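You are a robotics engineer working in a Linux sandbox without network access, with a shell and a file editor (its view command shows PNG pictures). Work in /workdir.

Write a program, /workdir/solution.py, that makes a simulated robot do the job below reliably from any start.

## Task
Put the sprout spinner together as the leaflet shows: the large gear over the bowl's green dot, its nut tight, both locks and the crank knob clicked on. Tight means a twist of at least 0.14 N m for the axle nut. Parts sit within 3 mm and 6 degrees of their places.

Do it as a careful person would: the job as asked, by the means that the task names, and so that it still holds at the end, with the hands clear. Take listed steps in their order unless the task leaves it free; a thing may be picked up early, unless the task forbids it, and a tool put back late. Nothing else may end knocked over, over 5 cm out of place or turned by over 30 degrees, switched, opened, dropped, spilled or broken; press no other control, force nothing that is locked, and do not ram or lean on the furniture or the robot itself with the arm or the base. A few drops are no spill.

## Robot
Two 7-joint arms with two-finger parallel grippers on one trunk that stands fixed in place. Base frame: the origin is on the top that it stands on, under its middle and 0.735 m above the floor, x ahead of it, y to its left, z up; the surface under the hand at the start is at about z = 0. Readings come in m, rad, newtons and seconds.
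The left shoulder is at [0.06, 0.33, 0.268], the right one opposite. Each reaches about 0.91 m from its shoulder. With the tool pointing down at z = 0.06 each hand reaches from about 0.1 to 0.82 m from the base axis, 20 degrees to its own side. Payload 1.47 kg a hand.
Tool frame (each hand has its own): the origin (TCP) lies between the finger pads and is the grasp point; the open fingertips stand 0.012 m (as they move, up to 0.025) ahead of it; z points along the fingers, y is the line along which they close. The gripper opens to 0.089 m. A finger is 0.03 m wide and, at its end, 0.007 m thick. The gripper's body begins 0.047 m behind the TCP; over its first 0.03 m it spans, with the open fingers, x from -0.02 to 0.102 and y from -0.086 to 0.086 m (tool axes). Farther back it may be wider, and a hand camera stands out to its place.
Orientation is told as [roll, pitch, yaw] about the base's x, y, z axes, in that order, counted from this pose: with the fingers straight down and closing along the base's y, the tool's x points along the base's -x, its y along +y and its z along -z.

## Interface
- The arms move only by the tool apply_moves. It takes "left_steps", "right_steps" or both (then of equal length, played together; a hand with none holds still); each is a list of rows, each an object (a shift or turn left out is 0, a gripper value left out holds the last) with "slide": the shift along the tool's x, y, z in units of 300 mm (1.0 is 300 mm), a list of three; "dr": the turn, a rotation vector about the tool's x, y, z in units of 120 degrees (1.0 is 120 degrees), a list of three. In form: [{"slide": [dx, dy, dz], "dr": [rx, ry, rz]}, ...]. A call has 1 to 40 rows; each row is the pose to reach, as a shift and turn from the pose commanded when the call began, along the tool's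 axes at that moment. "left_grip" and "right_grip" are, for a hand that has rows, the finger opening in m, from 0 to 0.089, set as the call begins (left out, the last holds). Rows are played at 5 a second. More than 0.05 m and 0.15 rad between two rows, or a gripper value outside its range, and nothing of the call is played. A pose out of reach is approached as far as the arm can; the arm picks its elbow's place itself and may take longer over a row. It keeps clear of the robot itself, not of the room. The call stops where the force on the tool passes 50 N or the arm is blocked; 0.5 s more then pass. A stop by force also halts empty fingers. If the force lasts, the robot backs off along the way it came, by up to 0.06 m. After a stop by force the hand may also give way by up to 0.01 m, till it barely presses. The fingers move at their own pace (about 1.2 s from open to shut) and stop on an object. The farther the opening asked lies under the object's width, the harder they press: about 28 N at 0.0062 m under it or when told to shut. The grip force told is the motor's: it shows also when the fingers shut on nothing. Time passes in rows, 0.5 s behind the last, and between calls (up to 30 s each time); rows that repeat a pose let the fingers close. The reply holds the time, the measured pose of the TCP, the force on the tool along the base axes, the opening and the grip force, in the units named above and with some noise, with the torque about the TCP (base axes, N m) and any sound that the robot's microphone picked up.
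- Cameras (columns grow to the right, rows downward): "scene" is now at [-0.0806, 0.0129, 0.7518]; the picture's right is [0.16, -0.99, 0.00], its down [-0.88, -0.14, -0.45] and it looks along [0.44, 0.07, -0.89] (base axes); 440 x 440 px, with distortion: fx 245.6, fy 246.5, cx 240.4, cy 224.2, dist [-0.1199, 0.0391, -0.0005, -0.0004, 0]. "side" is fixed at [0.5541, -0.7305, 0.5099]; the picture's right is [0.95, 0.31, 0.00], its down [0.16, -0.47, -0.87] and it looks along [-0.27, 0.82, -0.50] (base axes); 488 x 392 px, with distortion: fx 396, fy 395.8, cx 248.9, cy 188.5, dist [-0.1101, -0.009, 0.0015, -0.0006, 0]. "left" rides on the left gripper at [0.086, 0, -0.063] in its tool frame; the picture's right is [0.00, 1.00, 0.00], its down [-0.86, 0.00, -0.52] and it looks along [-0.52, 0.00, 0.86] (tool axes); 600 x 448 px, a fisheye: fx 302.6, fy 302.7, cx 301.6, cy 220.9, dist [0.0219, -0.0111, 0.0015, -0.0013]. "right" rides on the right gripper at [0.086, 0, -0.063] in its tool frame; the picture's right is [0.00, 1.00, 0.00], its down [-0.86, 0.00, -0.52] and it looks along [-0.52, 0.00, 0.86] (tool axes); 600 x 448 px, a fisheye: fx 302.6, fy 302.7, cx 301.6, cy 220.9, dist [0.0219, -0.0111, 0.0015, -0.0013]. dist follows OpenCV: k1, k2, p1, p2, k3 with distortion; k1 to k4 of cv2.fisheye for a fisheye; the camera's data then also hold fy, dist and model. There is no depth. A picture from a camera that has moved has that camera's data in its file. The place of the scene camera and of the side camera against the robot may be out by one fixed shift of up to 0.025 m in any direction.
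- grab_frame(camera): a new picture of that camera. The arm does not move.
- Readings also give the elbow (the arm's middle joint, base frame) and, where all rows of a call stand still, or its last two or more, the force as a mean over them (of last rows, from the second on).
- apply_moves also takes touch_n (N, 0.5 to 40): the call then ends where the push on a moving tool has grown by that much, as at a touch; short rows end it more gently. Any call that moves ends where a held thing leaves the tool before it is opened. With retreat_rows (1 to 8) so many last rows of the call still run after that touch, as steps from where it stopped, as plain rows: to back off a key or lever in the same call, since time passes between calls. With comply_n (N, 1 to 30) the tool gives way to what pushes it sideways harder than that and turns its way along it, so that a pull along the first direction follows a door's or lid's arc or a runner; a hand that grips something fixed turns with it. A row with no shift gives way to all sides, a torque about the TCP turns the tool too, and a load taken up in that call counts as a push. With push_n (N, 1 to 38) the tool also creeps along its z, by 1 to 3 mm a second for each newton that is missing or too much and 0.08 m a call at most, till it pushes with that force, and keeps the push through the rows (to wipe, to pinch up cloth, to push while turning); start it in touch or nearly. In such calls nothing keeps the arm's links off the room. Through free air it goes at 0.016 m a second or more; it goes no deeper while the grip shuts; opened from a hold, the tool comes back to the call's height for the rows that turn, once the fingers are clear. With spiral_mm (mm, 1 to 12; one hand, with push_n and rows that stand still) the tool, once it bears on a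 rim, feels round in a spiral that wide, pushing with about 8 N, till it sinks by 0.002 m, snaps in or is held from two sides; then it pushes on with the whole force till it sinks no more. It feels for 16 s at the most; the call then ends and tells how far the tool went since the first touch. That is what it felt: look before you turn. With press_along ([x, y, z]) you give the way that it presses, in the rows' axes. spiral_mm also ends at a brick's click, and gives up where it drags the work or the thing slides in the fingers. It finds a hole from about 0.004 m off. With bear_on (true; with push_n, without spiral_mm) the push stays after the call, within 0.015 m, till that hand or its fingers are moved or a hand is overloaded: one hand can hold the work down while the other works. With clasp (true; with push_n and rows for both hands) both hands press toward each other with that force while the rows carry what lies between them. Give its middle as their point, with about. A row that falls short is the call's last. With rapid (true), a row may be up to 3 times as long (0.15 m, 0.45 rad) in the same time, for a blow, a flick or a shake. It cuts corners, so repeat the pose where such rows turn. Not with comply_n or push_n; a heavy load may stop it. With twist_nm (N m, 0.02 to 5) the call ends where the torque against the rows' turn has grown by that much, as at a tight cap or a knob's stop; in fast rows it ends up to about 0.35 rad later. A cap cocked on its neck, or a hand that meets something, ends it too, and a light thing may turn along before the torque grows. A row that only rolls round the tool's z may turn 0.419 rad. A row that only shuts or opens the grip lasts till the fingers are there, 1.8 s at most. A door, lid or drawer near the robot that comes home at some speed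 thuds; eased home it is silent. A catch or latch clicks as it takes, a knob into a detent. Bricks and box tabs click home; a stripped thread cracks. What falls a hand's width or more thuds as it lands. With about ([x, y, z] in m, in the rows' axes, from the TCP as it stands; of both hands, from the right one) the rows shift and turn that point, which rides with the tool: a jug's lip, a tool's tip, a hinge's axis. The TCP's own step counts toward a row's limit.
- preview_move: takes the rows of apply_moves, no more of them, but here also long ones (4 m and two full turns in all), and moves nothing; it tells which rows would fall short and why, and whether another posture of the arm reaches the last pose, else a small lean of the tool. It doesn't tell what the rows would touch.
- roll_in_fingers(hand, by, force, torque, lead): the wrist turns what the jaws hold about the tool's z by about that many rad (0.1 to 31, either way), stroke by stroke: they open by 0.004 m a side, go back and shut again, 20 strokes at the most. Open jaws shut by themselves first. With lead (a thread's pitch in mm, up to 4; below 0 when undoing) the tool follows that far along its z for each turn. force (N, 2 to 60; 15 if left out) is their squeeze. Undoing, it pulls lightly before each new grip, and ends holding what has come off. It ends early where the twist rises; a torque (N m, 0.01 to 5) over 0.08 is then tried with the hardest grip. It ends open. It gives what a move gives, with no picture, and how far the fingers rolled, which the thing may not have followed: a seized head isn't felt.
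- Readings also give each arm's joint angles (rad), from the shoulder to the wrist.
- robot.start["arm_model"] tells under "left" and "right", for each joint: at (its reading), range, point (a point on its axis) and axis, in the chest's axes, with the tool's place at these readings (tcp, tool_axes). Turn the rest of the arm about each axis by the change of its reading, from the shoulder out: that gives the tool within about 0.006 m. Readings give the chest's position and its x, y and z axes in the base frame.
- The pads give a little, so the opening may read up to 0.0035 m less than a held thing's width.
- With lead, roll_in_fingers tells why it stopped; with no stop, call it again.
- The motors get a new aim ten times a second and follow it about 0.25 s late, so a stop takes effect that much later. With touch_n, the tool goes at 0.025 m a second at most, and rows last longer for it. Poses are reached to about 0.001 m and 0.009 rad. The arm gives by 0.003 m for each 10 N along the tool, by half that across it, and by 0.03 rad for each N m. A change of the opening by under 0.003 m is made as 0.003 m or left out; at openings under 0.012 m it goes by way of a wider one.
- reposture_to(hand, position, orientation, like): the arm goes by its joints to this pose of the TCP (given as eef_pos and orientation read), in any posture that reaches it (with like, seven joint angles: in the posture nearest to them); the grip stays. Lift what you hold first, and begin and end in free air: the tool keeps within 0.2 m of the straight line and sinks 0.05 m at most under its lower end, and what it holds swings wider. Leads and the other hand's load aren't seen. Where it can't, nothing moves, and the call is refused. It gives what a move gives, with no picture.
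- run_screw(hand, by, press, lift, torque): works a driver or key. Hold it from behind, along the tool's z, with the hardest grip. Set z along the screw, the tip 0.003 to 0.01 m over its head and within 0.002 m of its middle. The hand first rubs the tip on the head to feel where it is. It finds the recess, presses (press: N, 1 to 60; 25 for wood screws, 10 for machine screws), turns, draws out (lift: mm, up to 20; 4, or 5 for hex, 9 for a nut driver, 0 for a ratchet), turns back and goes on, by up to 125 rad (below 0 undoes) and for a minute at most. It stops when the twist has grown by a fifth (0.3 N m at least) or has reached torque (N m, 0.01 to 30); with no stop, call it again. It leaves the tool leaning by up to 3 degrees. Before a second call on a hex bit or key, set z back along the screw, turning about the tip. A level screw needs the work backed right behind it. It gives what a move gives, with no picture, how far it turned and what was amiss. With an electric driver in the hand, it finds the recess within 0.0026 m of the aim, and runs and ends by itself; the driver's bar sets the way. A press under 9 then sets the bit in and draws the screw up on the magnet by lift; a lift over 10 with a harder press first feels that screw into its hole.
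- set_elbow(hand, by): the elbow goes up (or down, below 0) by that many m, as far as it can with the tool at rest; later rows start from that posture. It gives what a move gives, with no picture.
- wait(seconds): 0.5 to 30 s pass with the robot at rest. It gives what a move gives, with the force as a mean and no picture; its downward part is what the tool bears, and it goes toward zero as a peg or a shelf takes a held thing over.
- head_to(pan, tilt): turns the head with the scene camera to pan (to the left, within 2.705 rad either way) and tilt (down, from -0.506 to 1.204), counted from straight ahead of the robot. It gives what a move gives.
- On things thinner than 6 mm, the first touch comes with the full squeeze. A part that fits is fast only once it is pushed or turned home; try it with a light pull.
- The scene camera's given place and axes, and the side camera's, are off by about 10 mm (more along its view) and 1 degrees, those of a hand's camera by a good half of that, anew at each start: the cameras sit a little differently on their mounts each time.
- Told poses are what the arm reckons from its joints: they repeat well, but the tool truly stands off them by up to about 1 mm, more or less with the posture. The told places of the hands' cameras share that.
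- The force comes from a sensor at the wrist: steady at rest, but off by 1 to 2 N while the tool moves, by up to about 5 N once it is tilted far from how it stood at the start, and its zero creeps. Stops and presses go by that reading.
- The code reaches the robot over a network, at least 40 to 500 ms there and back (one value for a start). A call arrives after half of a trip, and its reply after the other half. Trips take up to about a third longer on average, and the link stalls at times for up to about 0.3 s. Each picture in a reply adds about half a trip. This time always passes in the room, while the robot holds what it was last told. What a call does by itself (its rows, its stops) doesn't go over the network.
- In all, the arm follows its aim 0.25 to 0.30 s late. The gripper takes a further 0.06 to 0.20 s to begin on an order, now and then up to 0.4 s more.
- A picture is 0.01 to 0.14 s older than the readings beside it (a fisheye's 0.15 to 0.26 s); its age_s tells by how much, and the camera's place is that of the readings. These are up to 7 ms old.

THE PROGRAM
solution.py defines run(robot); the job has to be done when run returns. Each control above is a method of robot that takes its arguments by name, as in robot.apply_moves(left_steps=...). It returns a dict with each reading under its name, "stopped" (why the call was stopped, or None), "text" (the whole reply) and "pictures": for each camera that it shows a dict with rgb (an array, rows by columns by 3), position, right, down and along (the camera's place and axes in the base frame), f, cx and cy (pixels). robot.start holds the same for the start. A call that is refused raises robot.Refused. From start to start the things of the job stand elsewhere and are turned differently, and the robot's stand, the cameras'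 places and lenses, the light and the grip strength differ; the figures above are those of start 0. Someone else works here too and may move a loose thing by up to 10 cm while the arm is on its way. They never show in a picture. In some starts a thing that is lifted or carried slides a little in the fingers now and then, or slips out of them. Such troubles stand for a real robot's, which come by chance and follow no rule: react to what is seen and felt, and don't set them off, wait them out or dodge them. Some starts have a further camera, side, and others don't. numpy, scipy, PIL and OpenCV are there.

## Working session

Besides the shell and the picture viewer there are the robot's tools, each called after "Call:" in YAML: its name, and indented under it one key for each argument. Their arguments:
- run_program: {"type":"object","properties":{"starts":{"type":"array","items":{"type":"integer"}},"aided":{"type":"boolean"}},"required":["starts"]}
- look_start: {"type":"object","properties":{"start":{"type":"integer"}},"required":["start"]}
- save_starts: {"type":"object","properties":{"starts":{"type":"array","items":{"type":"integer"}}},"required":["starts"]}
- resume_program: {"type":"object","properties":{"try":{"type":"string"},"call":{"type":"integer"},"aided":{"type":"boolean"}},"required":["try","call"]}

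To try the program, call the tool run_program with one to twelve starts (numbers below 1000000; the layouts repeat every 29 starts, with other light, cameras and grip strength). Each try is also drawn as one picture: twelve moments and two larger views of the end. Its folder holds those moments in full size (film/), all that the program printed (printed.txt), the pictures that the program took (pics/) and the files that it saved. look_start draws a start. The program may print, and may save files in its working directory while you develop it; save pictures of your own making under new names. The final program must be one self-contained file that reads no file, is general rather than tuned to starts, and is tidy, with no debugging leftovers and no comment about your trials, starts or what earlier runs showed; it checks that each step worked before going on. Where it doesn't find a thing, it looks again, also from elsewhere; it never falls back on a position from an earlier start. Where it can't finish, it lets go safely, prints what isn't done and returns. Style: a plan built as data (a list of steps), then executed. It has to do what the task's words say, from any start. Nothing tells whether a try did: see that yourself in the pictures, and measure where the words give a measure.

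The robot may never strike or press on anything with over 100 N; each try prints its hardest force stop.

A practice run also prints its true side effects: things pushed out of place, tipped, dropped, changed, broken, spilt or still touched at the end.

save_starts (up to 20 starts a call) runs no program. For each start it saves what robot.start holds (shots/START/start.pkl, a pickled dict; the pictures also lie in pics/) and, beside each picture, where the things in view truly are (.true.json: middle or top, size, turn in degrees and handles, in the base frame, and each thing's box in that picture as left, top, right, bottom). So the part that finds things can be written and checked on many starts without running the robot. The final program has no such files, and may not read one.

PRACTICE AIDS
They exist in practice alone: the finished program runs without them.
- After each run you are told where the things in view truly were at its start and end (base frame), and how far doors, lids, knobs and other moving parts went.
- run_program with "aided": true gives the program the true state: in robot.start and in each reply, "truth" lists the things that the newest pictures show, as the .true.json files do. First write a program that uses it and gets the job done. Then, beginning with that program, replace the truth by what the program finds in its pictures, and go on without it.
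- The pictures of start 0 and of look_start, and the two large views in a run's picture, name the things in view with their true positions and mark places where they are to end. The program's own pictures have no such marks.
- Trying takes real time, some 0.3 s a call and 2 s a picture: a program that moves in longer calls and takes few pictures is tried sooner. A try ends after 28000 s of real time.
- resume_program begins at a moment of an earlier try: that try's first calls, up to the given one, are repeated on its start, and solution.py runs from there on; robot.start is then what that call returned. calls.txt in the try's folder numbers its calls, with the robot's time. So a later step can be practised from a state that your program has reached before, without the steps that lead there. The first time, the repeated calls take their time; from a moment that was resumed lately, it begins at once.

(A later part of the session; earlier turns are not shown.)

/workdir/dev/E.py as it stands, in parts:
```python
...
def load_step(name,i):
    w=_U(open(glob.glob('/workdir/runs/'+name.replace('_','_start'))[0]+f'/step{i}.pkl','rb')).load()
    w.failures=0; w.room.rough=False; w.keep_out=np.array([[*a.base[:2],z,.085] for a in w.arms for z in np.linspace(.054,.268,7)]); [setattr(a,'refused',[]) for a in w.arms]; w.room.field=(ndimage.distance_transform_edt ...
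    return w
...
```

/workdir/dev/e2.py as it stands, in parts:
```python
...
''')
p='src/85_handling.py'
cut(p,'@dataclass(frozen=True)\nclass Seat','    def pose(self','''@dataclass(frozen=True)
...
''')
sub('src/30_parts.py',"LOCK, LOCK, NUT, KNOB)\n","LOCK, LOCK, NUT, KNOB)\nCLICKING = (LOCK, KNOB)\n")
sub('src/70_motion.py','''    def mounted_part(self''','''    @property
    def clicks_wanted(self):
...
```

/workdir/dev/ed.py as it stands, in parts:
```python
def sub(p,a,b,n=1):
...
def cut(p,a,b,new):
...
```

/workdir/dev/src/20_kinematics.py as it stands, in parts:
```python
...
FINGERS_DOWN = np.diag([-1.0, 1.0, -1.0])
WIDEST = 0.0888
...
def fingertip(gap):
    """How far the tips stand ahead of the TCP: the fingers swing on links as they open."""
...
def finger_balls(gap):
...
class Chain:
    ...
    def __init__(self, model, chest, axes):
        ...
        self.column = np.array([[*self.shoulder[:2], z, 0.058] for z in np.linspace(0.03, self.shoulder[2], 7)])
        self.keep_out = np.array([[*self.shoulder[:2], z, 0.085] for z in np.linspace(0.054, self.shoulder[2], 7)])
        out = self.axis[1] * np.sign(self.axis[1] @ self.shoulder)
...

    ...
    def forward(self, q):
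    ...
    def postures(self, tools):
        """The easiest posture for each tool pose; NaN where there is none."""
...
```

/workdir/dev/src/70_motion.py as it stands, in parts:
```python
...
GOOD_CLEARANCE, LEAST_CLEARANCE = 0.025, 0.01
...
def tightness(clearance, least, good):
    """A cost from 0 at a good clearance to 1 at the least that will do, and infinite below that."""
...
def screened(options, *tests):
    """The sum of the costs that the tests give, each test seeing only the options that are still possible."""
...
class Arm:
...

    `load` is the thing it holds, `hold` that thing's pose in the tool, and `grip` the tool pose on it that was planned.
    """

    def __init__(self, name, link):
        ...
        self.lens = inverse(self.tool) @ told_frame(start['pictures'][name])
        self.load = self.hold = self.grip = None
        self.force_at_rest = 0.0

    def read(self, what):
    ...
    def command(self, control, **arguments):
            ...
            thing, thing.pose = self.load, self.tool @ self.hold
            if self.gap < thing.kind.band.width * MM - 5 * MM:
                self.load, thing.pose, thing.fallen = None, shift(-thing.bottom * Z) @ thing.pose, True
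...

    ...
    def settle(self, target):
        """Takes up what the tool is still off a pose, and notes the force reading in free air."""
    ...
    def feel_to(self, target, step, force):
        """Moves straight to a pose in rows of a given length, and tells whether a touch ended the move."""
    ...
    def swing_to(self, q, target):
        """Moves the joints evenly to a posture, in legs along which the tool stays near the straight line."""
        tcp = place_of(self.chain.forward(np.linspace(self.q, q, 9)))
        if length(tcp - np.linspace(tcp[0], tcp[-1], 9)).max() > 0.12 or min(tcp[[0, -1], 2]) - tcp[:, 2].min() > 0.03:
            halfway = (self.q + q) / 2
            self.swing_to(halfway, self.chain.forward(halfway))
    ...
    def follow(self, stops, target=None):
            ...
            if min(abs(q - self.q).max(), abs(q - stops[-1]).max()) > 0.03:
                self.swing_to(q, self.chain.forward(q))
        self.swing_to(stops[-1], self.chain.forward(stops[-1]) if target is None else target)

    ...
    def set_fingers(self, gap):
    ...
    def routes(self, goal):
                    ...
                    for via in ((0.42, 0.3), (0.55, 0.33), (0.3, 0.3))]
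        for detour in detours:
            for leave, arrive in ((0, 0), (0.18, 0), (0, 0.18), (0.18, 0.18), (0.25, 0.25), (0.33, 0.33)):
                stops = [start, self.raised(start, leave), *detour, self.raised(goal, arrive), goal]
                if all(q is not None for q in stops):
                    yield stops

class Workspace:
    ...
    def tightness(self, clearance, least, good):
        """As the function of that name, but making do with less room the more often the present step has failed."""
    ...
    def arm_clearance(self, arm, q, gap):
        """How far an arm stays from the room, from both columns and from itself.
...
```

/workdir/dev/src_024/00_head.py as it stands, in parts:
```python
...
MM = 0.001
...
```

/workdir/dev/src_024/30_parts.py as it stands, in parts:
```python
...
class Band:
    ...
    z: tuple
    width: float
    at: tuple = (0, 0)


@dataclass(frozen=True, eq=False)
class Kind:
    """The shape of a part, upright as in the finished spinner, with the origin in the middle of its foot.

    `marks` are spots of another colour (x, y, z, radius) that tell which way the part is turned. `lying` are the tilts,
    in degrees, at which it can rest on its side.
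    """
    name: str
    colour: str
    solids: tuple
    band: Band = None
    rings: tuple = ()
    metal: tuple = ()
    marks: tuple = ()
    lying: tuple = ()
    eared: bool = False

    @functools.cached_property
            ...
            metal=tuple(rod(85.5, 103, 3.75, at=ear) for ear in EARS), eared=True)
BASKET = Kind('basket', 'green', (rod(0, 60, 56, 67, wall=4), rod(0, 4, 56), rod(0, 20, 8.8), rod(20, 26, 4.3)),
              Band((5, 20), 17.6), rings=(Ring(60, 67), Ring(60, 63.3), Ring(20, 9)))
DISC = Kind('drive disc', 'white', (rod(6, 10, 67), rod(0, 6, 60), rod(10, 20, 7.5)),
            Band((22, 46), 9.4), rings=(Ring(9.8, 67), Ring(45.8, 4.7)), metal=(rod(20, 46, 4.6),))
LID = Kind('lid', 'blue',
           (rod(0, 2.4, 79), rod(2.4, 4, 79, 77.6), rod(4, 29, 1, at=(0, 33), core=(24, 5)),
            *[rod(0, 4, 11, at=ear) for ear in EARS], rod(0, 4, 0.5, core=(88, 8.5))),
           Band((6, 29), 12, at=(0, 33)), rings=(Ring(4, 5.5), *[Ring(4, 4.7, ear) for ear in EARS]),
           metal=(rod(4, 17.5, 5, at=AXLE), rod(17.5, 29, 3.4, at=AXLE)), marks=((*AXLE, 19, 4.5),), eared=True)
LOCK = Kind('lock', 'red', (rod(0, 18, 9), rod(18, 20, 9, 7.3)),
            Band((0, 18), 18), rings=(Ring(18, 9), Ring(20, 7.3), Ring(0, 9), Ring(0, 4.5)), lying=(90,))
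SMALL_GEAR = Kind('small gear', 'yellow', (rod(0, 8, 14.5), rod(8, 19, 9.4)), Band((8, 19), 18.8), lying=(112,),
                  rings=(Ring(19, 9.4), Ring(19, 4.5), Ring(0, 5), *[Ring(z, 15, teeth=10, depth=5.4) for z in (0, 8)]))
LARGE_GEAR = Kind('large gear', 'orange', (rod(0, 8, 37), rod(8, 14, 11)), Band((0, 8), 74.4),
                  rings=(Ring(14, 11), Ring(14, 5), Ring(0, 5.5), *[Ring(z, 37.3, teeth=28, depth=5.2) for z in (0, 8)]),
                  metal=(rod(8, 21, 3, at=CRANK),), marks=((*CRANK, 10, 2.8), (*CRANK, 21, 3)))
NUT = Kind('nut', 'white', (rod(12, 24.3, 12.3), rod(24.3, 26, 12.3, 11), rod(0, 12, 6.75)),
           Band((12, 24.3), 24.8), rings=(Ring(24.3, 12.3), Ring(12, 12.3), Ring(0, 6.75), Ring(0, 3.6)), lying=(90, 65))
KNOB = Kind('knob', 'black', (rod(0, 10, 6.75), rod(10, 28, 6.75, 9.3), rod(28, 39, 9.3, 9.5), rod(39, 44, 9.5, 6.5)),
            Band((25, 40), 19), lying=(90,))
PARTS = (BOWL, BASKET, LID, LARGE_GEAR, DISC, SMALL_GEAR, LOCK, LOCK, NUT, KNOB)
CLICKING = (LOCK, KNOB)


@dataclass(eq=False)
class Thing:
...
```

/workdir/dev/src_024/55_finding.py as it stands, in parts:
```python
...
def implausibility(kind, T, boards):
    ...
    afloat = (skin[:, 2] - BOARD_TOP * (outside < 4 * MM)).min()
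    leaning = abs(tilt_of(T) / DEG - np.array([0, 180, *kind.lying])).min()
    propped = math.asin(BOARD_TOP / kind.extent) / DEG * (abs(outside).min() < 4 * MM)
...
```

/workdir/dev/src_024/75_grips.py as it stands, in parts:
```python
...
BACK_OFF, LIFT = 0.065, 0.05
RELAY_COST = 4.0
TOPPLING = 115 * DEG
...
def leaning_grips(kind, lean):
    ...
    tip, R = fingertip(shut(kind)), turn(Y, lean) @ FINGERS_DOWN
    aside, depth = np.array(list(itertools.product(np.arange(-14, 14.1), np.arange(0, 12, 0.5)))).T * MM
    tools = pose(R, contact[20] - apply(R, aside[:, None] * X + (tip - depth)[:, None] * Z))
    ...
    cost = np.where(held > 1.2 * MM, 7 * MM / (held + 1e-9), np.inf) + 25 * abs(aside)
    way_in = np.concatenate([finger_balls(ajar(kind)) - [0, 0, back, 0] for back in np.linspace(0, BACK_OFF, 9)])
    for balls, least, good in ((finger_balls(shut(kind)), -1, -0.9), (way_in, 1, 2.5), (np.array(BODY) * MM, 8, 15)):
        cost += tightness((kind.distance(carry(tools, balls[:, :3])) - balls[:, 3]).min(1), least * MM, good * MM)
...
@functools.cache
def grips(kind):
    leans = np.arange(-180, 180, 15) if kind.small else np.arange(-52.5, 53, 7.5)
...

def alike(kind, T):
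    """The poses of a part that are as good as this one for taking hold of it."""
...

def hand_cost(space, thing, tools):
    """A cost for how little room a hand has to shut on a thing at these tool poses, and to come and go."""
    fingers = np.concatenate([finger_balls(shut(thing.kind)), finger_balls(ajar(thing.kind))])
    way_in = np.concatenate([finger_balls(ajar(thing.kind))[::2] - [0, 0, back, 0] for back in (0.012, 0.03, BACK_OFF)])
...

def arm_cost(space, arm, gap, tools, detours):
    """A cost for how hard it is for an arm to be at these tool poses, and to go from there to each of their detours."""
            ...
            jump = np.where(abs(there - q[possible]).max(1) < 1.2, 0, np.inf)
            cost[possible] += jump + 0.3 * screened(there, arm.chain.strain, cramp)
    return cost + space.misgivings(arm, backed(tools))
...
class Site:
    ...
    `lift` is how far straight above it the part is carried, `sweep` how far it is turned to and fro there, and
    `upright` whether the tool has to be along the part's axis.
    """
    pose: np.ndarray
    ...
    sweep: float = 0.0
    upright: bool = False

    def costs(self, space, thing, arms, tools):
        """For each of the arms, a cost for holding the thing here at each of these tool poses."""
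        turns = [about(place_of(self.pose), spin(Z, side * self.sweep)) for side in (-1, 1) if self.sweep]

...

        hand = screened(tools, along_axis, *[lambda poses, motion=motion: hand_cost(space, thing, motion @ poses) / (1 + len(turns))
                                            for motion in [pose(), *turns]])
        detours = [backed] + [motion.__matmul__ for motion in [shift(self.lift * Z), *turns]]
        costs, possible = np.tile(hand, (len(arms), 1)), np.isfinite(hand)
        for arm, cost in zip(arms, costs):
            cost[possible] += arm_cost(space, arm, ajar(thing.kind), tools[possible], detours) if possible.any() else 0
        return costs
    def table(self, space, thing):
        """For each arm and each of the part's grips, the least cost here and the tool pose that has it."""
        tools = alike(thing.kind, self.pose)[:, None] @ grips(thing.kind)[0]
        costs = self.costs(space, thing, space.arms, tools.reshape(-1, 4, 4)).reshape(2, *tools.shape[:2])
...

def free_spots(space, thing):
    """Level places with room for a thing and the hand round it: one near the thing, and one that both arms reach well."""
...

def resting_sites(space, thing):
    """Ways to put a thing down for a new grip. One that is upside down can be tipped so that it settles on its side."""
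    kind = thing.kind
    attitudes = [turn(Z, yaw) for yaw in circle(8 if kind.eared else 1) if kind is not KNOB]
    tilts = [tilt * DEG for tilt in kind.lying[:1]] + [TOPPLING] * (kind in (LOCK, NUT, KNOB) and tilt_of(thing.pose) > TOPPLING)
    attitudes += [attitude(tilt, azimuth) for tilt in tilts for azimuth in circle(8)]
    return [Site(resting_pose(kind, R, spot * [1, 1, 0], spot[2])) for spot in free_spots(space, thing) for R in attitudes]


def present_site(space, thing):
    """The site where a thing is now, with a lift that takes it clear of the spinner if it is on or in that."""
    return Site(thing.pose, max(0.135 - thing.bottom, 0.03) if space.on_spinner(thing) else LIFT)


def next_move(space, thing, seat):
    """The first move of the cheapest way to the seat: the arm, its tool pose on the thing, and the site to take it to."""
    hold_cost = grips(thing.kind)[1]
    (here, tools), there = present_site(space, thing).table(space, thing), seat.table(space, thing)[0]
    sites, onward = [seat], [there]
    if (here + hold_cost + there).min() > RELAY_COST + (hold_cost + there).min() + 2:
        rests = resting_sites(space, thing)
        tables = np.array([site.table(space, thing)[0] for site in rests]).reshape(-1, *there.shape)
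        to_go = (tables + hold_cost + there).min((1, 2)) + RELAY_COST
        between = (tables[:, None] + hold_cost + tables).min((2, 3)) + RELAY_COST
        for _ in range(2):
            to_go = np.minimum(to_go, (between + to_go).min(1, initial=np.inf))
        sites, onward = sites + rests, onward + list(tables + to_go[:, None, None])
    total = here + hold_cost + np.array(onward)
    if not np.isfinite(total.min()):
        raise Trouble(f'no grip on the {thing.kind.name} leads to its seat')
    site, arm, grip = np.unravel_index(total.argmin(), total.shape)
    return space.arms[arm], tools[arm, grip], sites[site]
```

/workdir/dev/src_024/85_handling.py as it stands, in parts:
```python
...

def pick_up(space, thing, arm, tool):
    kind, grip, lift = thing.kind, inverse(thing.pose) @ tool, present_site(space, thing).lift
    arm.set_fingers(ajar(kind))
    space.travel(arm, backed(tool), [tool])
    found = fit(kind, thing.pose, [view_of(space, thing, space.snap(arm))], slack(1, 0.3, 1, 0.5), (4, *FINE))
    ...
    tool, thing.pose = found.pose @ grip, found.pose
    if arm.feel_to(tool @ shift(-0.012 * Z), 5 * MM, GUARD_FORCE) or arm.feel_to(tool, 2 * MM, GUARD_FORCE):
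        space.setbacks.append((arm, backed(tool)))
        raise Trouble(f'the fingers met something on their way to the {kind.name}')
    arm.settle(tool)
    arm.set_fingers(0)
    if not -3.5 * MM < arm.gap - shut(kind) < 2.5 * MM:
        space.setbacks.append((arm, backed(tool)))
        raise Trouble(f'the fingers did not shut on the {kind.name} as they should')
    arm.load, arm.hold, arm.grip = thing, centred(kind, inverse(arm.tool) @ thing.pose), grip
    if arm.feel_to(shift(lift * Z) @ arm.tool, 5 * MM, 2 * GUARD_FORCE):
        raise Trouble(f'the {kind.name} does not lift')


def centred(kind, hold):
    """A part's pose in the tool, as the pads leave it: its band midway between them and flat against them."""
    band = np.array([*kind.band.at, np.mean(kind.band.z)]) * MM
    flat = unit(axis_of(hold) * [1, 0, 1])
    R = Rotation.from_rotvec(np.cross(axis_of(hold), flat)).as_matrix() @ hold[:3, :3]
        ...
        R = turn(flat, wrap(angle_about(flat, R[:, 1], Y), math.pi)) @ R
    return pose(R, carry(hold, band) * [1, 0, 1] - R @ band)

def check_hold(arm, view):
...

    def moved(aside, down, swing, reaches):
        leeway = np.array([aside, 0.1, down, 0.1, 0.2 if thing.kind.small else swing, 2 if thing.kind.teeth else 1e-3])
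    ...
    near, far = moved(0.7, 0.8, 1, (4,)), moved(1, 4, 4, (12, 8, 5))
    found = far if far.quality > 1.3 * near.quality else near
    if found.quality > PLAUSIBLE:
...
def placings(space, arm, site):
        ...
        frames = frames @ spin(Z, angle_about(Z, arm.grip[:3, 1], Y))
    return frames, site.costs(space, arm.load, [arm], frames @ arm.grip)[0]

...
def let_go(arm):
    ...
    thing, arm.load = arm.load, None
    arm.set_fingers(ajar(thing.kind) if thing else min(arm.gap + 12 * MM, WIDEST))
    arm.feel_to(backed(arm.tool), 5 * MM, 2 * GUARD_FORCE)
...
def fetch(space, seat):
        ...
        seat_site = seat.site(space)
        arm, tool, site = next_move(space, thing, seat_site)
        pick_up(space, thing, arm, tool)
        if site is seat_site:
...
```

View /workdir/view/m.png

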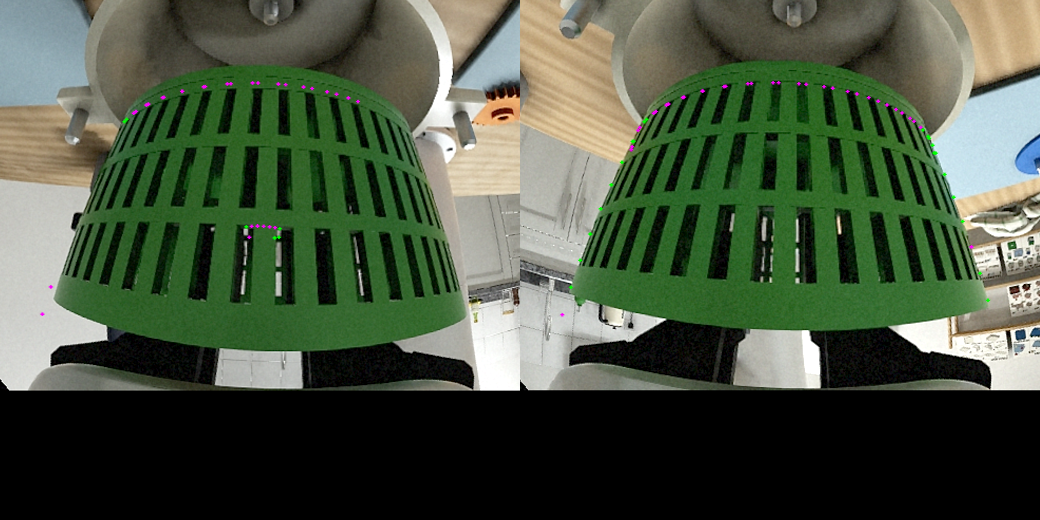

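```bash
cd /workdir/dev; cat > e1.py <<'EOF'
from ed import *
sub('src/20_kinematics.py',"z, 0.085] for z in np.linspace(0.054","z, 0.084] for z in np.linspace(0.054")
sub('E.py',"z,.085]","z,.084]")
# --- refusals
sub('src/70_motion.py','''    `load` is the thing it holds, `hold` that thing's pose in the tool, and `grip` the tool pose on it that was planned.
''','''    `load` is the thing it holds, by which `band`; `hold` is that thing's pose in the tool, and `grip` the tool pose on it
    that was planned. `dead_ends` are postures that the arm did not get to.
''')
sub('src/70_motion.py','''        self.load = self.hold = self.grip = None
        self.force_at_rest = 0.0
''','''        self.load = self.band = self.hold = self.grip = None
        self.force_at_rest, self.dead_ends = 0.0, []
''')
sub('src/70_motion.py',"if self.gap < thing.kind.band.width * MM - 5 * MM:","if self.gap < self.band.shut - 5 * MM:")
sub('src/70_motion.py','''        """Moves the joints evenly to a posture, in legs along which the tool stays near the straight line."""
        tcp = place_of(self.chain.forward(np.linspace(self.q, q, 9)))
        if length(tcp - np.linspace(tcp[0], tcp[-1], 9)).max() > 0.12 or min(tcp[[0, -1], 2]) - tcp[:, 2].min() > 0.03:
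''','''        """Moves the joints evenly to a posture, in legs of under half a turn that keep the tool near the straight line."""
        tcp = place_of(self.chain.forward(np.linspace(self.q, q, 9)))
        bulge, sag = length(tcp - np.linspace(tcp[0], tcp[-1], 9)).max(), min(tcp[[0, -1], 2]) - tcp[:, 2].min()
        if bulge > 0.12 or sag > 0.03 or abs(q - self.q).max() > math.pi:
''')
sub('src/70_motion.py','''                self.swing_to(q, self.chain.forward(q))
        self.swing_to(stops[-1]''','''                self.dead_ends.append(q)
                self.swing_to(q, self.chain.forward(q))
                self.dead_ends.pop()
        self.swing_to(stops[-1]''')
sub('src/70_motion.py',"""                if all(q is not None for q in stops):
""","""                if all(q is not None and all(abs(q - dead).max() > 0.05 for dead in self.dead_ends) for q in stops[1:-1]):
""")
sub('E.py',"setattr(a,'refused',[])","setattr(a,'dead_ends',[])")
# --- bands
sub('src/30_parts.py','''    width: float
    at: tuple = (0, 0)

''','''    width: float
    at: tuple = (0, 0)

    @property
    def shut(self):
        return self.width * MM

    @property
    def ajar(self):
        return min(self.shut + 12 * MM, WIDEST)

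''')
sub('src/30_parts.py','''    `marks` are spots of another colour (x, y, z, radius) that tell which way the part is turned. `lying` are the tilts,
    in degrees, at which it can rest on its side.
''','''    It is held by the first of its `bands` if that can be done. `marks` are spots of another colour (x, y, z, radius) that
    tell which way the part is turned. `lying` are the tilts, in degrees, at which it can rest aslant. Set down at the
    first tilt of `toppling`, it settles at the second.
''')
sub('src/30_parts.py',"    band: Band = None\n","    bands: tuple = ()\n")
sub('src/30_parts.py',"    lying: tuple = ()\n","    lying: tuple = ()\n    toppling: tuple = (180, 180)\n")
cut('src/30_parts.py',"BASKET = Kind(","PARTS = ",'''BASKET = Kind('basket', 'green', (rod(0, 60, 56, 67, wall=4), rod(0, 4, 56), rod(0, 20, 8.8), rod(20, 26, 4.3)),
              bands=(Band((5, 20), 17.6),), rings=(Ring(60, 67), Ring(60, 63.3), Ring(20, 9)))
DISC = Kind('drive disc', 'white', (rod(6, 10, 67), rod(0, 6, 60), rod(10, 20, 7.5)),
            bands=(Band((22, 46), 9.4),), rings=(Ring(9.8, 67), Ring(45.8, 4.7)), metal=(rod(20, 46, 4.6),))
LID = Kind('lid', 'blue',
           (rod(0, 2.4, 79), rod(2.4, 4, 79, 77.6), rod(4, 29, 1, at=(0, 33), core=(24, 5)),
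            *[rod(0, 4, 11, at=ear) for ear in EARS], rod(0, 4, 0.5, core=(88, 8.5))),
           bands=(Band((6, 29), 12, at=(0, 33)),), rings=(Ring(4, 5.5), *[Ring(4, 4.7, ear) for ear in EARS]),
           metal=(rod(4, 17.5, 5, at=AXLE), rod(17.5, 29, 3.4, at=AXLE)), marks=((*AXLE, 19, 4.5),), eared=True)
LOCK = Kind('lock', 'red', (rod(0, 18, 9), rod(18, 20, 9, 7.3)),
            bands=(Band((0, 18), 18),), lying=(90,), toppling=(115, 90),
            rings=(Ring(18, 9), Ring(20, 7.3), Ring(0, 9), Ring(0, 4.5)))
SMALL_GEAR = Kind('small gear', 'yellow', (rod(0, 8, 14.5), rod(8, 19, 9.4)),
                  bands=(Band((8, 19), 18.8), Band((0, 8), 29)), lying=(112,), toppling=(45, 0),
                  rings=(Ring(19, 9.4), Ring(19, 4.5), Ring(0, 5), *[Ring(z, 15, teeth=10, depth=5.4) for z in (0, 8)]))
LARGE_GEAR = Kind('large gear', 'orange', (rod(0, 8, 37), rod(8, 14, 11)),
                  bands=(Band((0, 8), 74.4),), lying=(-168.5,), toppling=(72, 0),
                  rings=(Ring(14, 11), Ring(14, 5), Ring(0, 5.5), *[Ring(z, 37.3, teeth=28, depth=5.2) for z in (0, 8)]),
                  metal=(rod(8, 21, 3, at=CRANK),), marks=((*CRANK, 10, 2.8), (*CRANK, 21, 3)))
NUT = Kind('nut', 'white', (rod(12, 24.3, 12.3), rod(24.3, 26, 12.3, 11), rod(0, 12, 6.75)),
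           bands=(Band((12, 24.3), 24.8),), lying=(90, 65), toppling=(115, 90),
           rings=(Ring(24.3, 12.3), Ring(12, 12.3), Ring(0, 6.75), Ring(0, 3.6)))
KNOB = Kind('knob', 'black', (rod(0, 10, 6.75), rod(10, 28, 6.75, 9.3), rod(28, 39, 9.3, 9.5), rod(39, 44, 9.5, 6.5)),
            bands=(Band((25, 40), 19), Band((0, 10), 13.5)), lying=(90,), toppling=(115, 90))
''')
sub('src/55_finding.py',"abs(tilt_of(T) / DEG - np.array([0, 180, *kind.lying])).min()","abs(tilt_of(T) / DEG - np.abs([0, 180, *kind.lying])).min()")
G='src/75_grips.py'
cut(G,"RELAY_COST = 4.0","    aside, depth =",'''RELAY_COST, TOPPLING_COST, SPARE_BAND_COST = 4.0, 2.0, 3.0


def leaning_grips(kind, band, lean):
    """The best grips with the tool at one lean to the part's axis, for several heights of the fingertips above what
    the part stands or lies on. Each is a tool pose in the part's frame and a cost for how poorly it holds."""
    contact = np.linspace([*band.at, band.z[0]], [*band.at, band.z[1]], 41) * MM
    tip, R = fingertip(band.shut), turn(Y, lean) @ FINGERS_DOWN
''')
sub(G,"finger_balls(ajar(kind)) - [0, 0, back, 0] for back in np.linspace","finger_balls(band.ajar) - [0, 0, back, 0] for back in np.linspace")
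sub(G,"((finger_balls(shut(kind)), -1","((finger_balls(band.shut), -1")
cut(G,"def grips(kind):","def alike",'''def grips(kind, band):
    leans = np.arange(-180, 180, 15) if kind.small else np.arange(-52.5, 53, 7.5)
    leans = np.r_[leans, leans + 180] if kind is LARGE_GEAR else leans
    tools, costs = map(np.array, zip(*(grip for lean in leans for grip in leaning_grips(kind, band, lean * DEG))))
    if kind.eared:
        return np.concatenate([tools, about(np.r_[band.at, 0] * MM, spin(Z, math.pi)) @ tools]), np.tile(costs, 2)
    return tools, costs + SPARE_BAND_COST * kind.bands.index(band)


''')
sub(G,"def hand_cost(space, thing, tools):","def hand_cost(space, thing, band, tools):")
sub(G,"finger_balls(shut(thing.kind))","finger_balls(band.shut)",0)
sub(G,"finger_balls(ajar(thing.kind))","finger_balls(band.ajar)",0)
cut(G,"def arm_cost","    for detour in detours:",'''def arm_cost(space, arm, band, tools, detours):
    """A cost for how hard it is for an arm to be at these tool poses, and to go from there to each of their detours."""
    def cramp(gap):
        return lambda q: 2 * space.tightness(space.arm_clearance(arm, q, gap), LEAST_CLEARANCE, 0.04)

    q = arm.chain.postures(tools)
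    cost = screened(q, arm.chain.strain, cramp(band.ajar))
''')
sub(G,"screened(there, arm.chain.strain, cramp)","screened(there, arm.chain.strain, cramp(band.shut))")
sub(G,'''    `upright` whether the tool has to be along the part's axis.
''','''    `upright` whether the tool has to be along the part's axis. A part that topples when let go ends at the pose `after`.
''')
sub(G,'''    upright: bool = False

    def costs(self, space, thing, arms, tools):
        """For each of the arms, a cost for holding the thing here at each of these tool poses."""''','''    upright: bool = False
    after: np.ndarray = None

    def costs(self, space, thing, band, arms, tools):
        """For each of the arms, a cost for holding the thing here by a band at each of these tool poses."""''')
cut(G,"        hand = screened(tools, along_axis","        detours = [backed]",'''        def room_when(motion):
            return lambda poses: hand_cost(space, thing, band, motion @ poses) / (1 + len(turns))

        hand = screened(tools, along_axis, *map(room_when, [pose(), *turns])) + TOPPLING_COST * (self.after is not None)
''')
sub(G,"arm_cost(space, arm, ajar(thing.kind), tools[possible], detours)","arm_cost(space, arm, band, tools[possible], detours)")
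cut(G,"        tools = alike(thing.kind, self.pose)[:, None] @ grips","def free_spots",'''        tables = []
        for band in thing.kind.bands:
            tools = alike(thing.kind, self.pose)[:, None] @ grips(thing.kind, band)[0]
            costs = self.costs(space, thing, band, space.arms, tools.reshape(-1, 4, 4)).reshape(2, *tools.shape[:2])
            tables.append((costs.min(1), tools[costs.argmin(1), np.arange(tools.shape[1])]))
        return [np.concatenate(column, 1) for column in zip(*tables)]


''')
cut(G,"def resting_sites","def present_site",'''def resting_sites(space, thing):
    """Ways to put a thing down for a new grip: upright, aslant and, if it is far over, so that it topples back."""
    kind, sites = thing.kind, []
    ways = [(0, 0, yaw) for yaw in circle(8 if kind.eared else 1) if kind is not KNOB]
    tilts = [(tilt, tilt) for tilt in kind.lying[:1] if kind.small or tilt_of(thing.pose) > math.pi / 2]
    tilts += [kind.toppling] * bool(tilt_of(thing.pose) > kind.toppling[0] * DEG)
    ways += [(*pair, azimuth) for pair in tilts for azimuth in circle(8)]
    for spot, (*pair, azimuth) in itertools.product(free_spots(space, thing), ways):
        before, after = (resting_pose(kind, attitude(tilt * DEG, azimuth), spot * [1, 1, 0], spot[2]) for tilt in pair)
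        sites.append(Site(before, after=after if pair[0] != pair[1] else None))
    return sites


''')
cut(G,"def next_move",None,'''def next_move(space, thing, seat):
    """The first move of the cheapest way to the seat: the arm, its band and tool pose, and the site to take the thing to."""
    bands, hold_cost = zip(*((band, cost) for band in thing.kind.bands for cost in grips(thing.kind, band)[1]))
    (here, tools), there = present_site(space, thing).table(space, thing), seat.table(space, thing)[0] + hold_cost
    sites, onward = [seat], [there]
    if (here + there).min() > RELAY_COST + there.min() + 2:
        rests = resting_sites(space, thing)
        puts = np.array([site.table(space, thing)[0] for site in rests]).reshape(-1, *there.shape)
        takes = np.array([put if site.after is None else Site(site.after).table(space, thing)[0]
                          for site, put in zip(rests, puts)]).reshape(puts.shape)
        to_go = (takes + there).min((1, 2)) + RELAY_COST
        between = (takes[:, None] + hold_cost + puts).min((2, 3)) + RELAY_COST
        for _ in range(2):
            to_go = np.minimum(to_go, (between + to_go).min(1, initial=np.inf))
        sites, onward = sites + rests, onward + list(puts + hold_cost + to_go[:, None, None])
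    total = here + np.array(onward)
    if not np.isfinite(total.min()):
        raise Trouble(f'no grip on the {thing.kind.name} leads to its seat')
    site, arm, grip = np.unravel_index(total.argmin(), total.shape)
    return space.arms[arm], bands[grip], tools[arm, grip], sites[site]
''')
H='src/85_handling.py'
sub(H,"def pick_up(space, thing, arm, tool):","def pick_up(space, thing, arm, band, tool):")
sub(H,"    arm.set_fingers(ajar(kind))\n","    arm.set_fingers(band.ajar)\n")
cut(H,"    if arm.feel_to(tool @ shift(-0.012 * Z), 5 * MM, GUARD_FORCE) or","    if arm.feel_to(shift(lift * Z)",'''    space.setbacks.append((arm, backed(tool)))
    if arm.feel_to(tool @ shift(-0.012 * Z), 5 * MM, GUARD_FORCE) or arm.feel_to(tool, 2 * MM, GUARD_FORCE):
        raise Trouble(f'the fingers met something on their way to the {kind.name}')
    arm.settle(tool)
    if length(place_of(arm.tool - tool)) > 2.5 * MM:
        raise Trouble(f'the fingers do not get to the {kind.name}')
    arm.set_fingers(0)
    if not -3.5 * MM < arm.gap - band.shut < 3.5 * MM:
        raise Trouble(f'the fingers did not shut on the {kind.name} as they should')
    space.setbacks.pop()
    arm.load, arm.band, arm.hold, arm.grip = thing, band, centred(kind, band, inverse(arm.tool) @ thing.pose), grip
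''')
sub(H,"def centred(kind, hold):","def centred(kind, band, hold):")
sub(H,"    band = np.array([*kind.band.at, np.mean(kind.band.z)]) * MM\n","    middle = np.array([*band.at, np.mean(band.z)]) * MM\n")
sub(H,"carry(hold, band) * [1, 0, 1] - R @ band)","carry(hold, middle) * [1, 0, 1] - R @ middle)")
cut(H,"    def moved(aside, down, swing, reaches):","    found = far if",'''    def moved(start, aside, down, swing, reaches):
        leeway = np.array([aside, 0.1, down, 0.1, 0.2 if thing.kind.small else swing, 2 if thing.kind.teeth else 1e-3])
        guess = shift(-start * MM * Z) @ thing.pose
        return fit(thing.kind, guess, [view], leeway * np.repeat([MM, DEG], 3), (*reaches, *FINE), axes)

    near = moved(0, 0.7, 0.8, 1, (4,))
    far = max((moved(start, 1, 4, 4, (12, 8, 5)) for start in range(0, np.ptp(arm.band.z).astype(int) - 4, 5)),
              key=lambda found: found.quality)
''')
sub(H,"site.costs(space, arm.load, [arm], frames @ arm.grip)[0]","site.costs(space, arm.load, arm.band, [arm], frames @ arm.grip)[0]")
sub(H,"ajar(thing.kind) if thing else","arm.band.ajar if thing else")
sub(H,"""        arm, tool, site = next_move(space, thing, seat_site)
        pick_up(space, thing, arm, tool)""","""        arm, band, tool, site = next_move(space, thing, seat_site)
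        pick_up(space, thing, arm, band, tool)""")
EOF
python e1.py; grep -n "ajar(\|shut(\|\.band\b\|TOPPLING" src/*.py dbg.py t40.py E.py | cut -c1-170; cat dbg.py t40.py
```

```text
src/30_parts.py:38:    def shut(self):
src/30_parts.py:42:    def ajar(self):
src/70_motion.py:66:        self.load = self.band = self.hold = self.grip = None
src/70_motion.py:99:            if self.gap < self.band.shut - 5 * MM:
src/75_grips.py:4:RELAY_COST, TOPPLING_COST, SPARE_BAND_COST = 4.0, 2.0, 3.0
src/75_grips.py:107:        hand = screened(tools, along_axis, *map(room_when, [pose(), *turns])) + TOPPLING_COST * (self.after is not None)
src/85_handling.py:62:    arm.load, arm.band, arm.hold, arm.grip = thing, band, centred(kind, band, inverse(arm.tool) @ thing.pose), grip
src/85_handling.py:91:    far = max((moved(start, 1, 4, 4, (12, 8, 5)) for start in range(0, np.ptp(arm.band.z).astype(int) - 4, 5)),
src/85_handling.py:104:    return frames, site.costs(space, arm.load, arm.band, [arm], frames @ arm.grip)[0]
src/85_handling.py:118:    arm.set_fingers(arm.band.ajar if thing else min(arm.gap + 12 * MM, WIDEST))
dbg.py:31:    c = carry(inverse(g), np.array([*k.band.at, np.mean(k.band.z)]) * MM)
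dbg.py:32:    return (f"{arm.name} a{math.atan2(-(g[:3, 2] @ np.cross(g[:3, 1], Z)), -g[2, 2]) / DEG:.0f} u{c[0] * 1000:.0f} d{(fingertip(shut(k)) - c[2]) * 1000:.1f} "
t40.py:28:    look_twice(space,thing); space.link.robot.width=shut(thing.kind)
t40.py:41:    c=carry(inverse(g),np.array([*k.band.at,np.mean(k.band.z)])*MM)
t40.py:42:    OUT.append(f"{k.name[:5]}:{arm.name[0]} a{lean(k,g)} u{c[0]*1000:.0f} d{(fingertip(shut(k))-c[2])*1000:.0f} t{tilt_of(tool@spin(X,math.pi))/DEG:.0f}"+('' if
# ---- practice only: tracing
_R = None
_NAMES = {'bowl': 'spinner bowl', 'basket': 'spinner basket', 'drive disc': 'drive disc', 'lid': 'spinner lid', 'small gear': 'small gear',
          'large gear': 'large gear', 'lock': 'lid lock', 'nut': 'axle nut', 'knob': 'black crank knob'}
_truth = {}
def _vs(thing, T=None):
    T = thing.pose if T is None else T
    mid = carry(T, thing.kind.middle); s = f'{thing.kind.name} mid{np.round(mid * 1000, 1).tolist()} tilt {tilt_of(T) / DEG:.1f} yaw {yaw_of(T) / DEG:.1f}'
    c = [t for t in _truth.get('t', []) if t['name'].startswith(_NAMES.get(thing.kind.name, '?'))]
    if c:
        t = min(c, key=lambda t: length(np.array(t.get('centre', t.get('middle', [9, 9, 9]))) - mid))
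        if 'centre' in t: s += f" ERR{np.round((carry(T, Z * (thing.kind.skin[:, 2].max() / 2)) - t['centre']) * 1000, 1).tolist()} ttilt {t.get('tilt', 0)} tyaw {t.get('yaw')}"
    return s
def _trace(name, after=None, owner=None):
    f = getattr(owner, name) if owner else globals()[name]
    def g(*a, **k):
        old = _R.tag; _R.tag = name if not owner else old; t0 = _time.process_time()
        if not owner: log(f'> {name}', *[x.kind.name for x in a if hasattr(x, 'kind')], *[x.name for x in a if isinstance(x, Arm)])
        try: r = f(*a, **k)
        except Trouble as e:
            log(f'< {name} TROUBLE {e}'); raise
        finally: _R.tag = old
        if after: log(f'< {name} cpu {_time.process_time() - t0:.1f}', after(r, *a, **k))
        return r
    g.__name__ = name
    if owner: setattr(owner, name, g)
    else: globals()[name] = g
    return g
def _grip(r, space, thing, seat):
    arm, tool, site = r; g = inverse(thing.pose) @ tool; k = thing.kind
    c = carry(inverse(g), np.array([*k.band.at, np.mean(k.band.z)]) * MM)
    return (f"{arm.name} a{math.atan2(-(g[:3, 2] @ np.cross(g[:3, 1], Z)), -g[2, 2]) / DEG:.0f} u{c[0] * 1000:.0f} d{(fingertip(shut(k)) - c[2]) * 1000:.1f} "
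            f"t{tilt_of(tool @ spin(X, math.pi)) / DEG:.0f} " + ('SEAT' if site is seat else f'RELAY{tilt_of(site.pose) / DEG:.0f} {np.round(place_of(site.pose), 3).tolist()}'))
_fits = []
_fit0 = fit
def fit(*a, **k):
    r = _fit0(*a, **k); _fits.append(r); del _fits[:-3]; return r
def _last(): return f'q {_fits[-1].quality:.2f} seen {_fits[-1].share_seen:.2f}'
_refine0 = refine
def refine(kind, T, views, leeway, **k):
    r = _refine0(kind, T, views, leeway, **k)
    if _R.tag in ('inspect', 'find_spinner', 'find_crank_pin') and (_R.tag != 'inspect' or leeway[2] < MM): log(f'   refine q {r.quality:.2f} seen {r.share_seen:.2f}', _vs(Thing(kind, r.pose)))
    return r
_hold0 = check_hold
def check_hold(arm, view):
    h0 = arm.hold; _hold0(arm, view); d = untwist(inverse(h0) @ arm.hold)
    log('< check_hold', f'q {_fits[-2].quality:.2f} seen {_fits[-2].share_seen:.2f} far {_fits[-1].quality:.2f}', 'change', np.round(np.r_[d[:3] * 1000, d[3:] / DEG], 1).tolist(), _vs(arm.load))
_marks0 = mark_evidence
def mark_evidence(kind, T, views):
    r = _marks0(kind, T, views)
    if _R.tag == 'find_crank_pin': log('   marks', np.round(np.sort(r[1])[-3:], 2).tolist())
    return r
_snap0 = Workspace.snap
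def _snap(space, arm):
    _R.state = lambda: {'parts': [(t.kind.name, t.pose) for t in space.parts], 'mounted': [space.parts.index(t) for t in space.mounted],
                        'boards': [(b.kind.solids[0].core, b.pose) for b in space.boards],
                        'loads': [(space.parts.index(a.load) if a.load else None, a.hold) for a in space.arms],
                        'offsets': [a.camera.offset for a in space.arms], 'fallen': [t.fallen for t in space.parts]}
    return _snap0(space, arm)
Workspace.snap = _snap
_trace('chart_table', lambda r, space: ''.join('\n     ' + _vs(t) for t in space.parts))
_trace('calibrate', lambda r, space, arm, bowl: f'{np.round(untwist(arm.camera.mount) * 1000, 1).tolist()}')
_trace('locate', lambda r, space, thing: _vs(thing))
_trace('best_nearby', lambda r, space, thing, views: f'q {r.quality:.2f} ' + _vs(thing, r.pose))
_trace('next_move', _grip)
_trace('pick_up', lambda r, space, thing, arm, tool: _last() + ' ' + _vs(thing))
_trace('check_spinner', lambda r, space, view: f'{r} ' + _last() + ' ' + _vs(spinner_body(space), _fits[-1].pose))
_trace('find_crank_pin', lambda r, space: _vs(space.mounted_part(LARGE_GEAR)))
_trace('calibrate_cameras', lambda r, space: f'{np.round(space.arms[0].camera.offset * 1000, 2).tolist()}')
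_trace('inspect', lambda r, space, thing, seat: _vs(thing))
_trace('slide_on', lambda r, arm, seat, target: f'{r} short {(arm.load.pose[2, 3] - target[2, 3]) * 1000:.1f} off {np.round(place_of(arm.load.pose - target)[:2] * 1000, 1).tolist()}')
for _n in ('put_down', 'carry_to', 'let_go', 'find_spinner', 'find_open_end', 'photograph_table', 'push_with_fingertips', 'lift_clear', 'give_up', 'recognise_aloft'): _trace(_n)
_trace('travel', owner=Workspace)
_carry_out0 = carry_out
class _P(_pickle.Pickler):
    def persistent_id(self, o):
        if isinstance(o, Kind) and o.name != 'board': return o.name
        if isinstance(o, Recorder): return 'robot'
class _U(_pickle.Unpickler):
    def persistent_load(self, i): return _R if i == 'robot' else next(k for k in (*PARTS, POLE, FLANGE) if k.name == i)
    def find_class(self, m, n): return globals()[n] if n in ('Workspace', 'Link', 'Arm', 'Chain', 'Camera', 'Thing', 'Kind', 'Solid', 'Room', 'View') else super().find_class(m, n)
def carry_out(space, step):
    i = PLAN.index(step); log(f'=== STEP {i} {step.text} call {_R.n} t={space.link.reading["time"]:.0f}'); _R.tag = step.action.__name__
    if i >= 3:
        try:
            keep = space.overview, space.link.reading, space.room.field
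            space.overview, space.link.reading, space.room.field = [], {k: v for k, v in keep[1].items() if k != 'pictures'}, None
            _P(open(f'step{i}.pkl', 'wb')).dump(space)
        except Exception as e: log('checkpoint failed', e)
        space.overview, space.link.reading, space.room.field = keep
    return _carry_out0(space, step)
def print(*a):
    import sys, traceback
    log('PRINT', *a); _builtins.print(*a); e = sys.exc_info()[1]
    if e is not None and not isinstance(e, Trouble): log('CRASH', traceback.format_exc()); _builtins.print('CRASH', traceback.format_exc(limit=-2))
PLAN = [Step(s.text, globals()[s.action.__name__] if s.action.__name__ != 'g' else s.action, s.arguments) for s in PLAN]
_run0 = run
def run(robot):
    global _R, PLAN
    import sys, types, traceback
    m = types.ModuleType(__name__); m.__dict__.update(globals()); sys.modules.setdefault(__name__, m)
    _R = Recorder(robot); _R.on_truth = lambda t: _truth.update(t=t)
    _pickle.dump(robot.start, open('start.pkl', 'wb'))
    try:
        if 'RESUME' not in globals(): return _run0(_R)
        space = _U(open(RESUME[0], 'rb')).load(); space.link.reading = robot.start
        space.room.field = (ndimage.distance_transform_edt(space.room.heights[..., None] <= np.arange(0, TALLEST + 0.2, CELL)) - 0.5) * CELL
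        for step in PLAN[RESUME[1]:RESUME[2]]:
            if not carry_out(space, step): return print('not done')
    except Exception:
        log(traceback.format_exc()); _builtins.print(traceback.format_exc(limit=-3))
    finally: log(f'=== END t={_R.last["time"]:.0f} wall {_time.time() - _R.t0:.0f}')
exec(open('/workdir/dev/S.py').read())
from mock import Mock
import traceback
G=globals()
BYNAME={k.name:k for k in PARTS}
class M(Mock):
    def apply_moves(s,**k):
        r=Mock.apply_moves(s,**k); r['stopped']=None
        for h in s.c:
            if k.get(h+'_grip')==0: r[h+'_finger_gap']=s.width
        return r
    def reposture_to(s,**k): r=Mock.reposture_to(s,**k); r['stopped']=None; return r
    def grab_frame(s,camera): return Mock.grab_frame(s,camera)
def world(n):
    d=pickle.load(open(f'/tmp/world_{n}.pkl','rb')); m=M(G,d['st']); w=Workspace(m)
    w.parts=[Thing(BYNAME[k],T) for k,T in d['parts']]; w.boards=[Thing(Kind('board','board',(rod(0,10,.5,core=c),)),T) for c,T in d['boards']]
    w.room=Room.__new__(Room); w.room.rough=False; w.room.heights,w.room.table=d['heights'],d['table']
    w.room.field=(ndimage.distance_transform_edt(d['heights'][...,None]<=np.arange(0,TALLEST+.2,CELL))-.5)*CELL
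    w.mounted=[next(t for t in w.parts if t.kind is BOWL)]
    return m,w
class FV:
    def __init__(s,arm): s.eye=place_of(arm.tool@arm.lens)
Workspace.snap=lambda w,arm: FV(arm)
def view_of(space,thing,view): return view
def locate(space,thing):
    if getattr(thing,'put',0) and tilt_of(thing.pose)>113*DEG: thing.pose=about(thing.middle,spin(np.cross(axis_of(thing.pose),Z),tilt_of(thing.pose)-math.pi/2))@thing.pose
    if getattr(thing,'put',0): thing.pose=shift(Z*(ground_at(space.boards,thing.middle)-thing.bottom))@thing.pose
    look_twice(space,thing); space.link.robot.width=shut(thing.kind)
pd=put_down
def put_down(space,arm,site): arm.load.put=1; pd(space,arm,site)
def fit(kind,T,*a,**k): return Fit(T,.5,1)
def slide_on(arm,seat,target): arm.go(target@inverse(arm.hold)); return True
def secure(space): pass
def refine(kind,T,*a,**k): return Fit(T,.5,1)
def mark_evidence(*a): return None,np.array([0,1,3.])
def inspect(space,thing,seat): look_twice(space,thing); return True
def lean(kind,G): return f'{math.atan2(-(G[:3,2]@np.cross(G[:3,1],Z)),-G[2,2])/DEG:.0f}'
nm=next_move
def next_move(space,thing,seat):
    t0=time.time(); arm,tool,site=nm(space,thing,seat); g=inverse(thing.pose)@tool; k=thing.kind
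    c=carry(inverse(g),np.array([*k.band.at,np.mean(k.band.z)])*MM)
    OUT.append(f"{k.name[:5]}:{arm.name[0]} a{lean(k,g)} u{c[0]*1000:.0f} d{(fingertip(shut(k))-c[2])*1000:.0f} t{tilt_of(tool@spin(X,math.pi))/DEG:.0f}"+('' if site is seat else f' RELAY{tilt_of(site.pose)/DEG:.0f}')+(f' [{time.time()-t0:.0f}s]' if time.time()-t0>3 else ''))
    return arm,tool,site
tr=Workspace.travel
def travel(s,arm,target,then=()):
    try: tr(s,arm,target,then)
    except Trouble as e:
        goal=arm.chain.posture(target)
        if goal is not None and os.environ.get('V'):
            print('travel failed',e,OUT[-1:],'load',arm.load and arm.load.kind.name,arm.q.round(2),goal.round(2),'ends',s.posture_clearance(arm,np.array([arm.q,goal])))
            print('  routes',np.array([s.route_clearance(arm,st)*1000 for st in arm.routes(goal)]).round().astype(int))
        raise
Workspace.travel=travel
if __name__=='__main__':
  for n in map(int,sys.argv[1:]):
    m,w=world(n); OUT=[]; t0=time.time()
    for step in [s for s in PLAN if s.action is mount]:
        seat=copy.copy(step.arguments[0]); up=seat.finish is screw_tight
        for w.failures in range(5):
            try:
                fin=seat.finish; s2=Seat(seat.kind,seat.host,seat.at,seat.heights,rest,seat.sweep,seat.travel)
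                object.__setattr__(s2,'site',seat.site); mount(w,s2); break
            except Trouble as e:
                OUT.append(f'!!{e}'); recover(w)
        else: break
    print(n,f'sim {m.r["time"]:.0f} cpu {time.time()-t0:.0f}',' | '.join(OUT), 'setbacks',len(w.setbacks))
```

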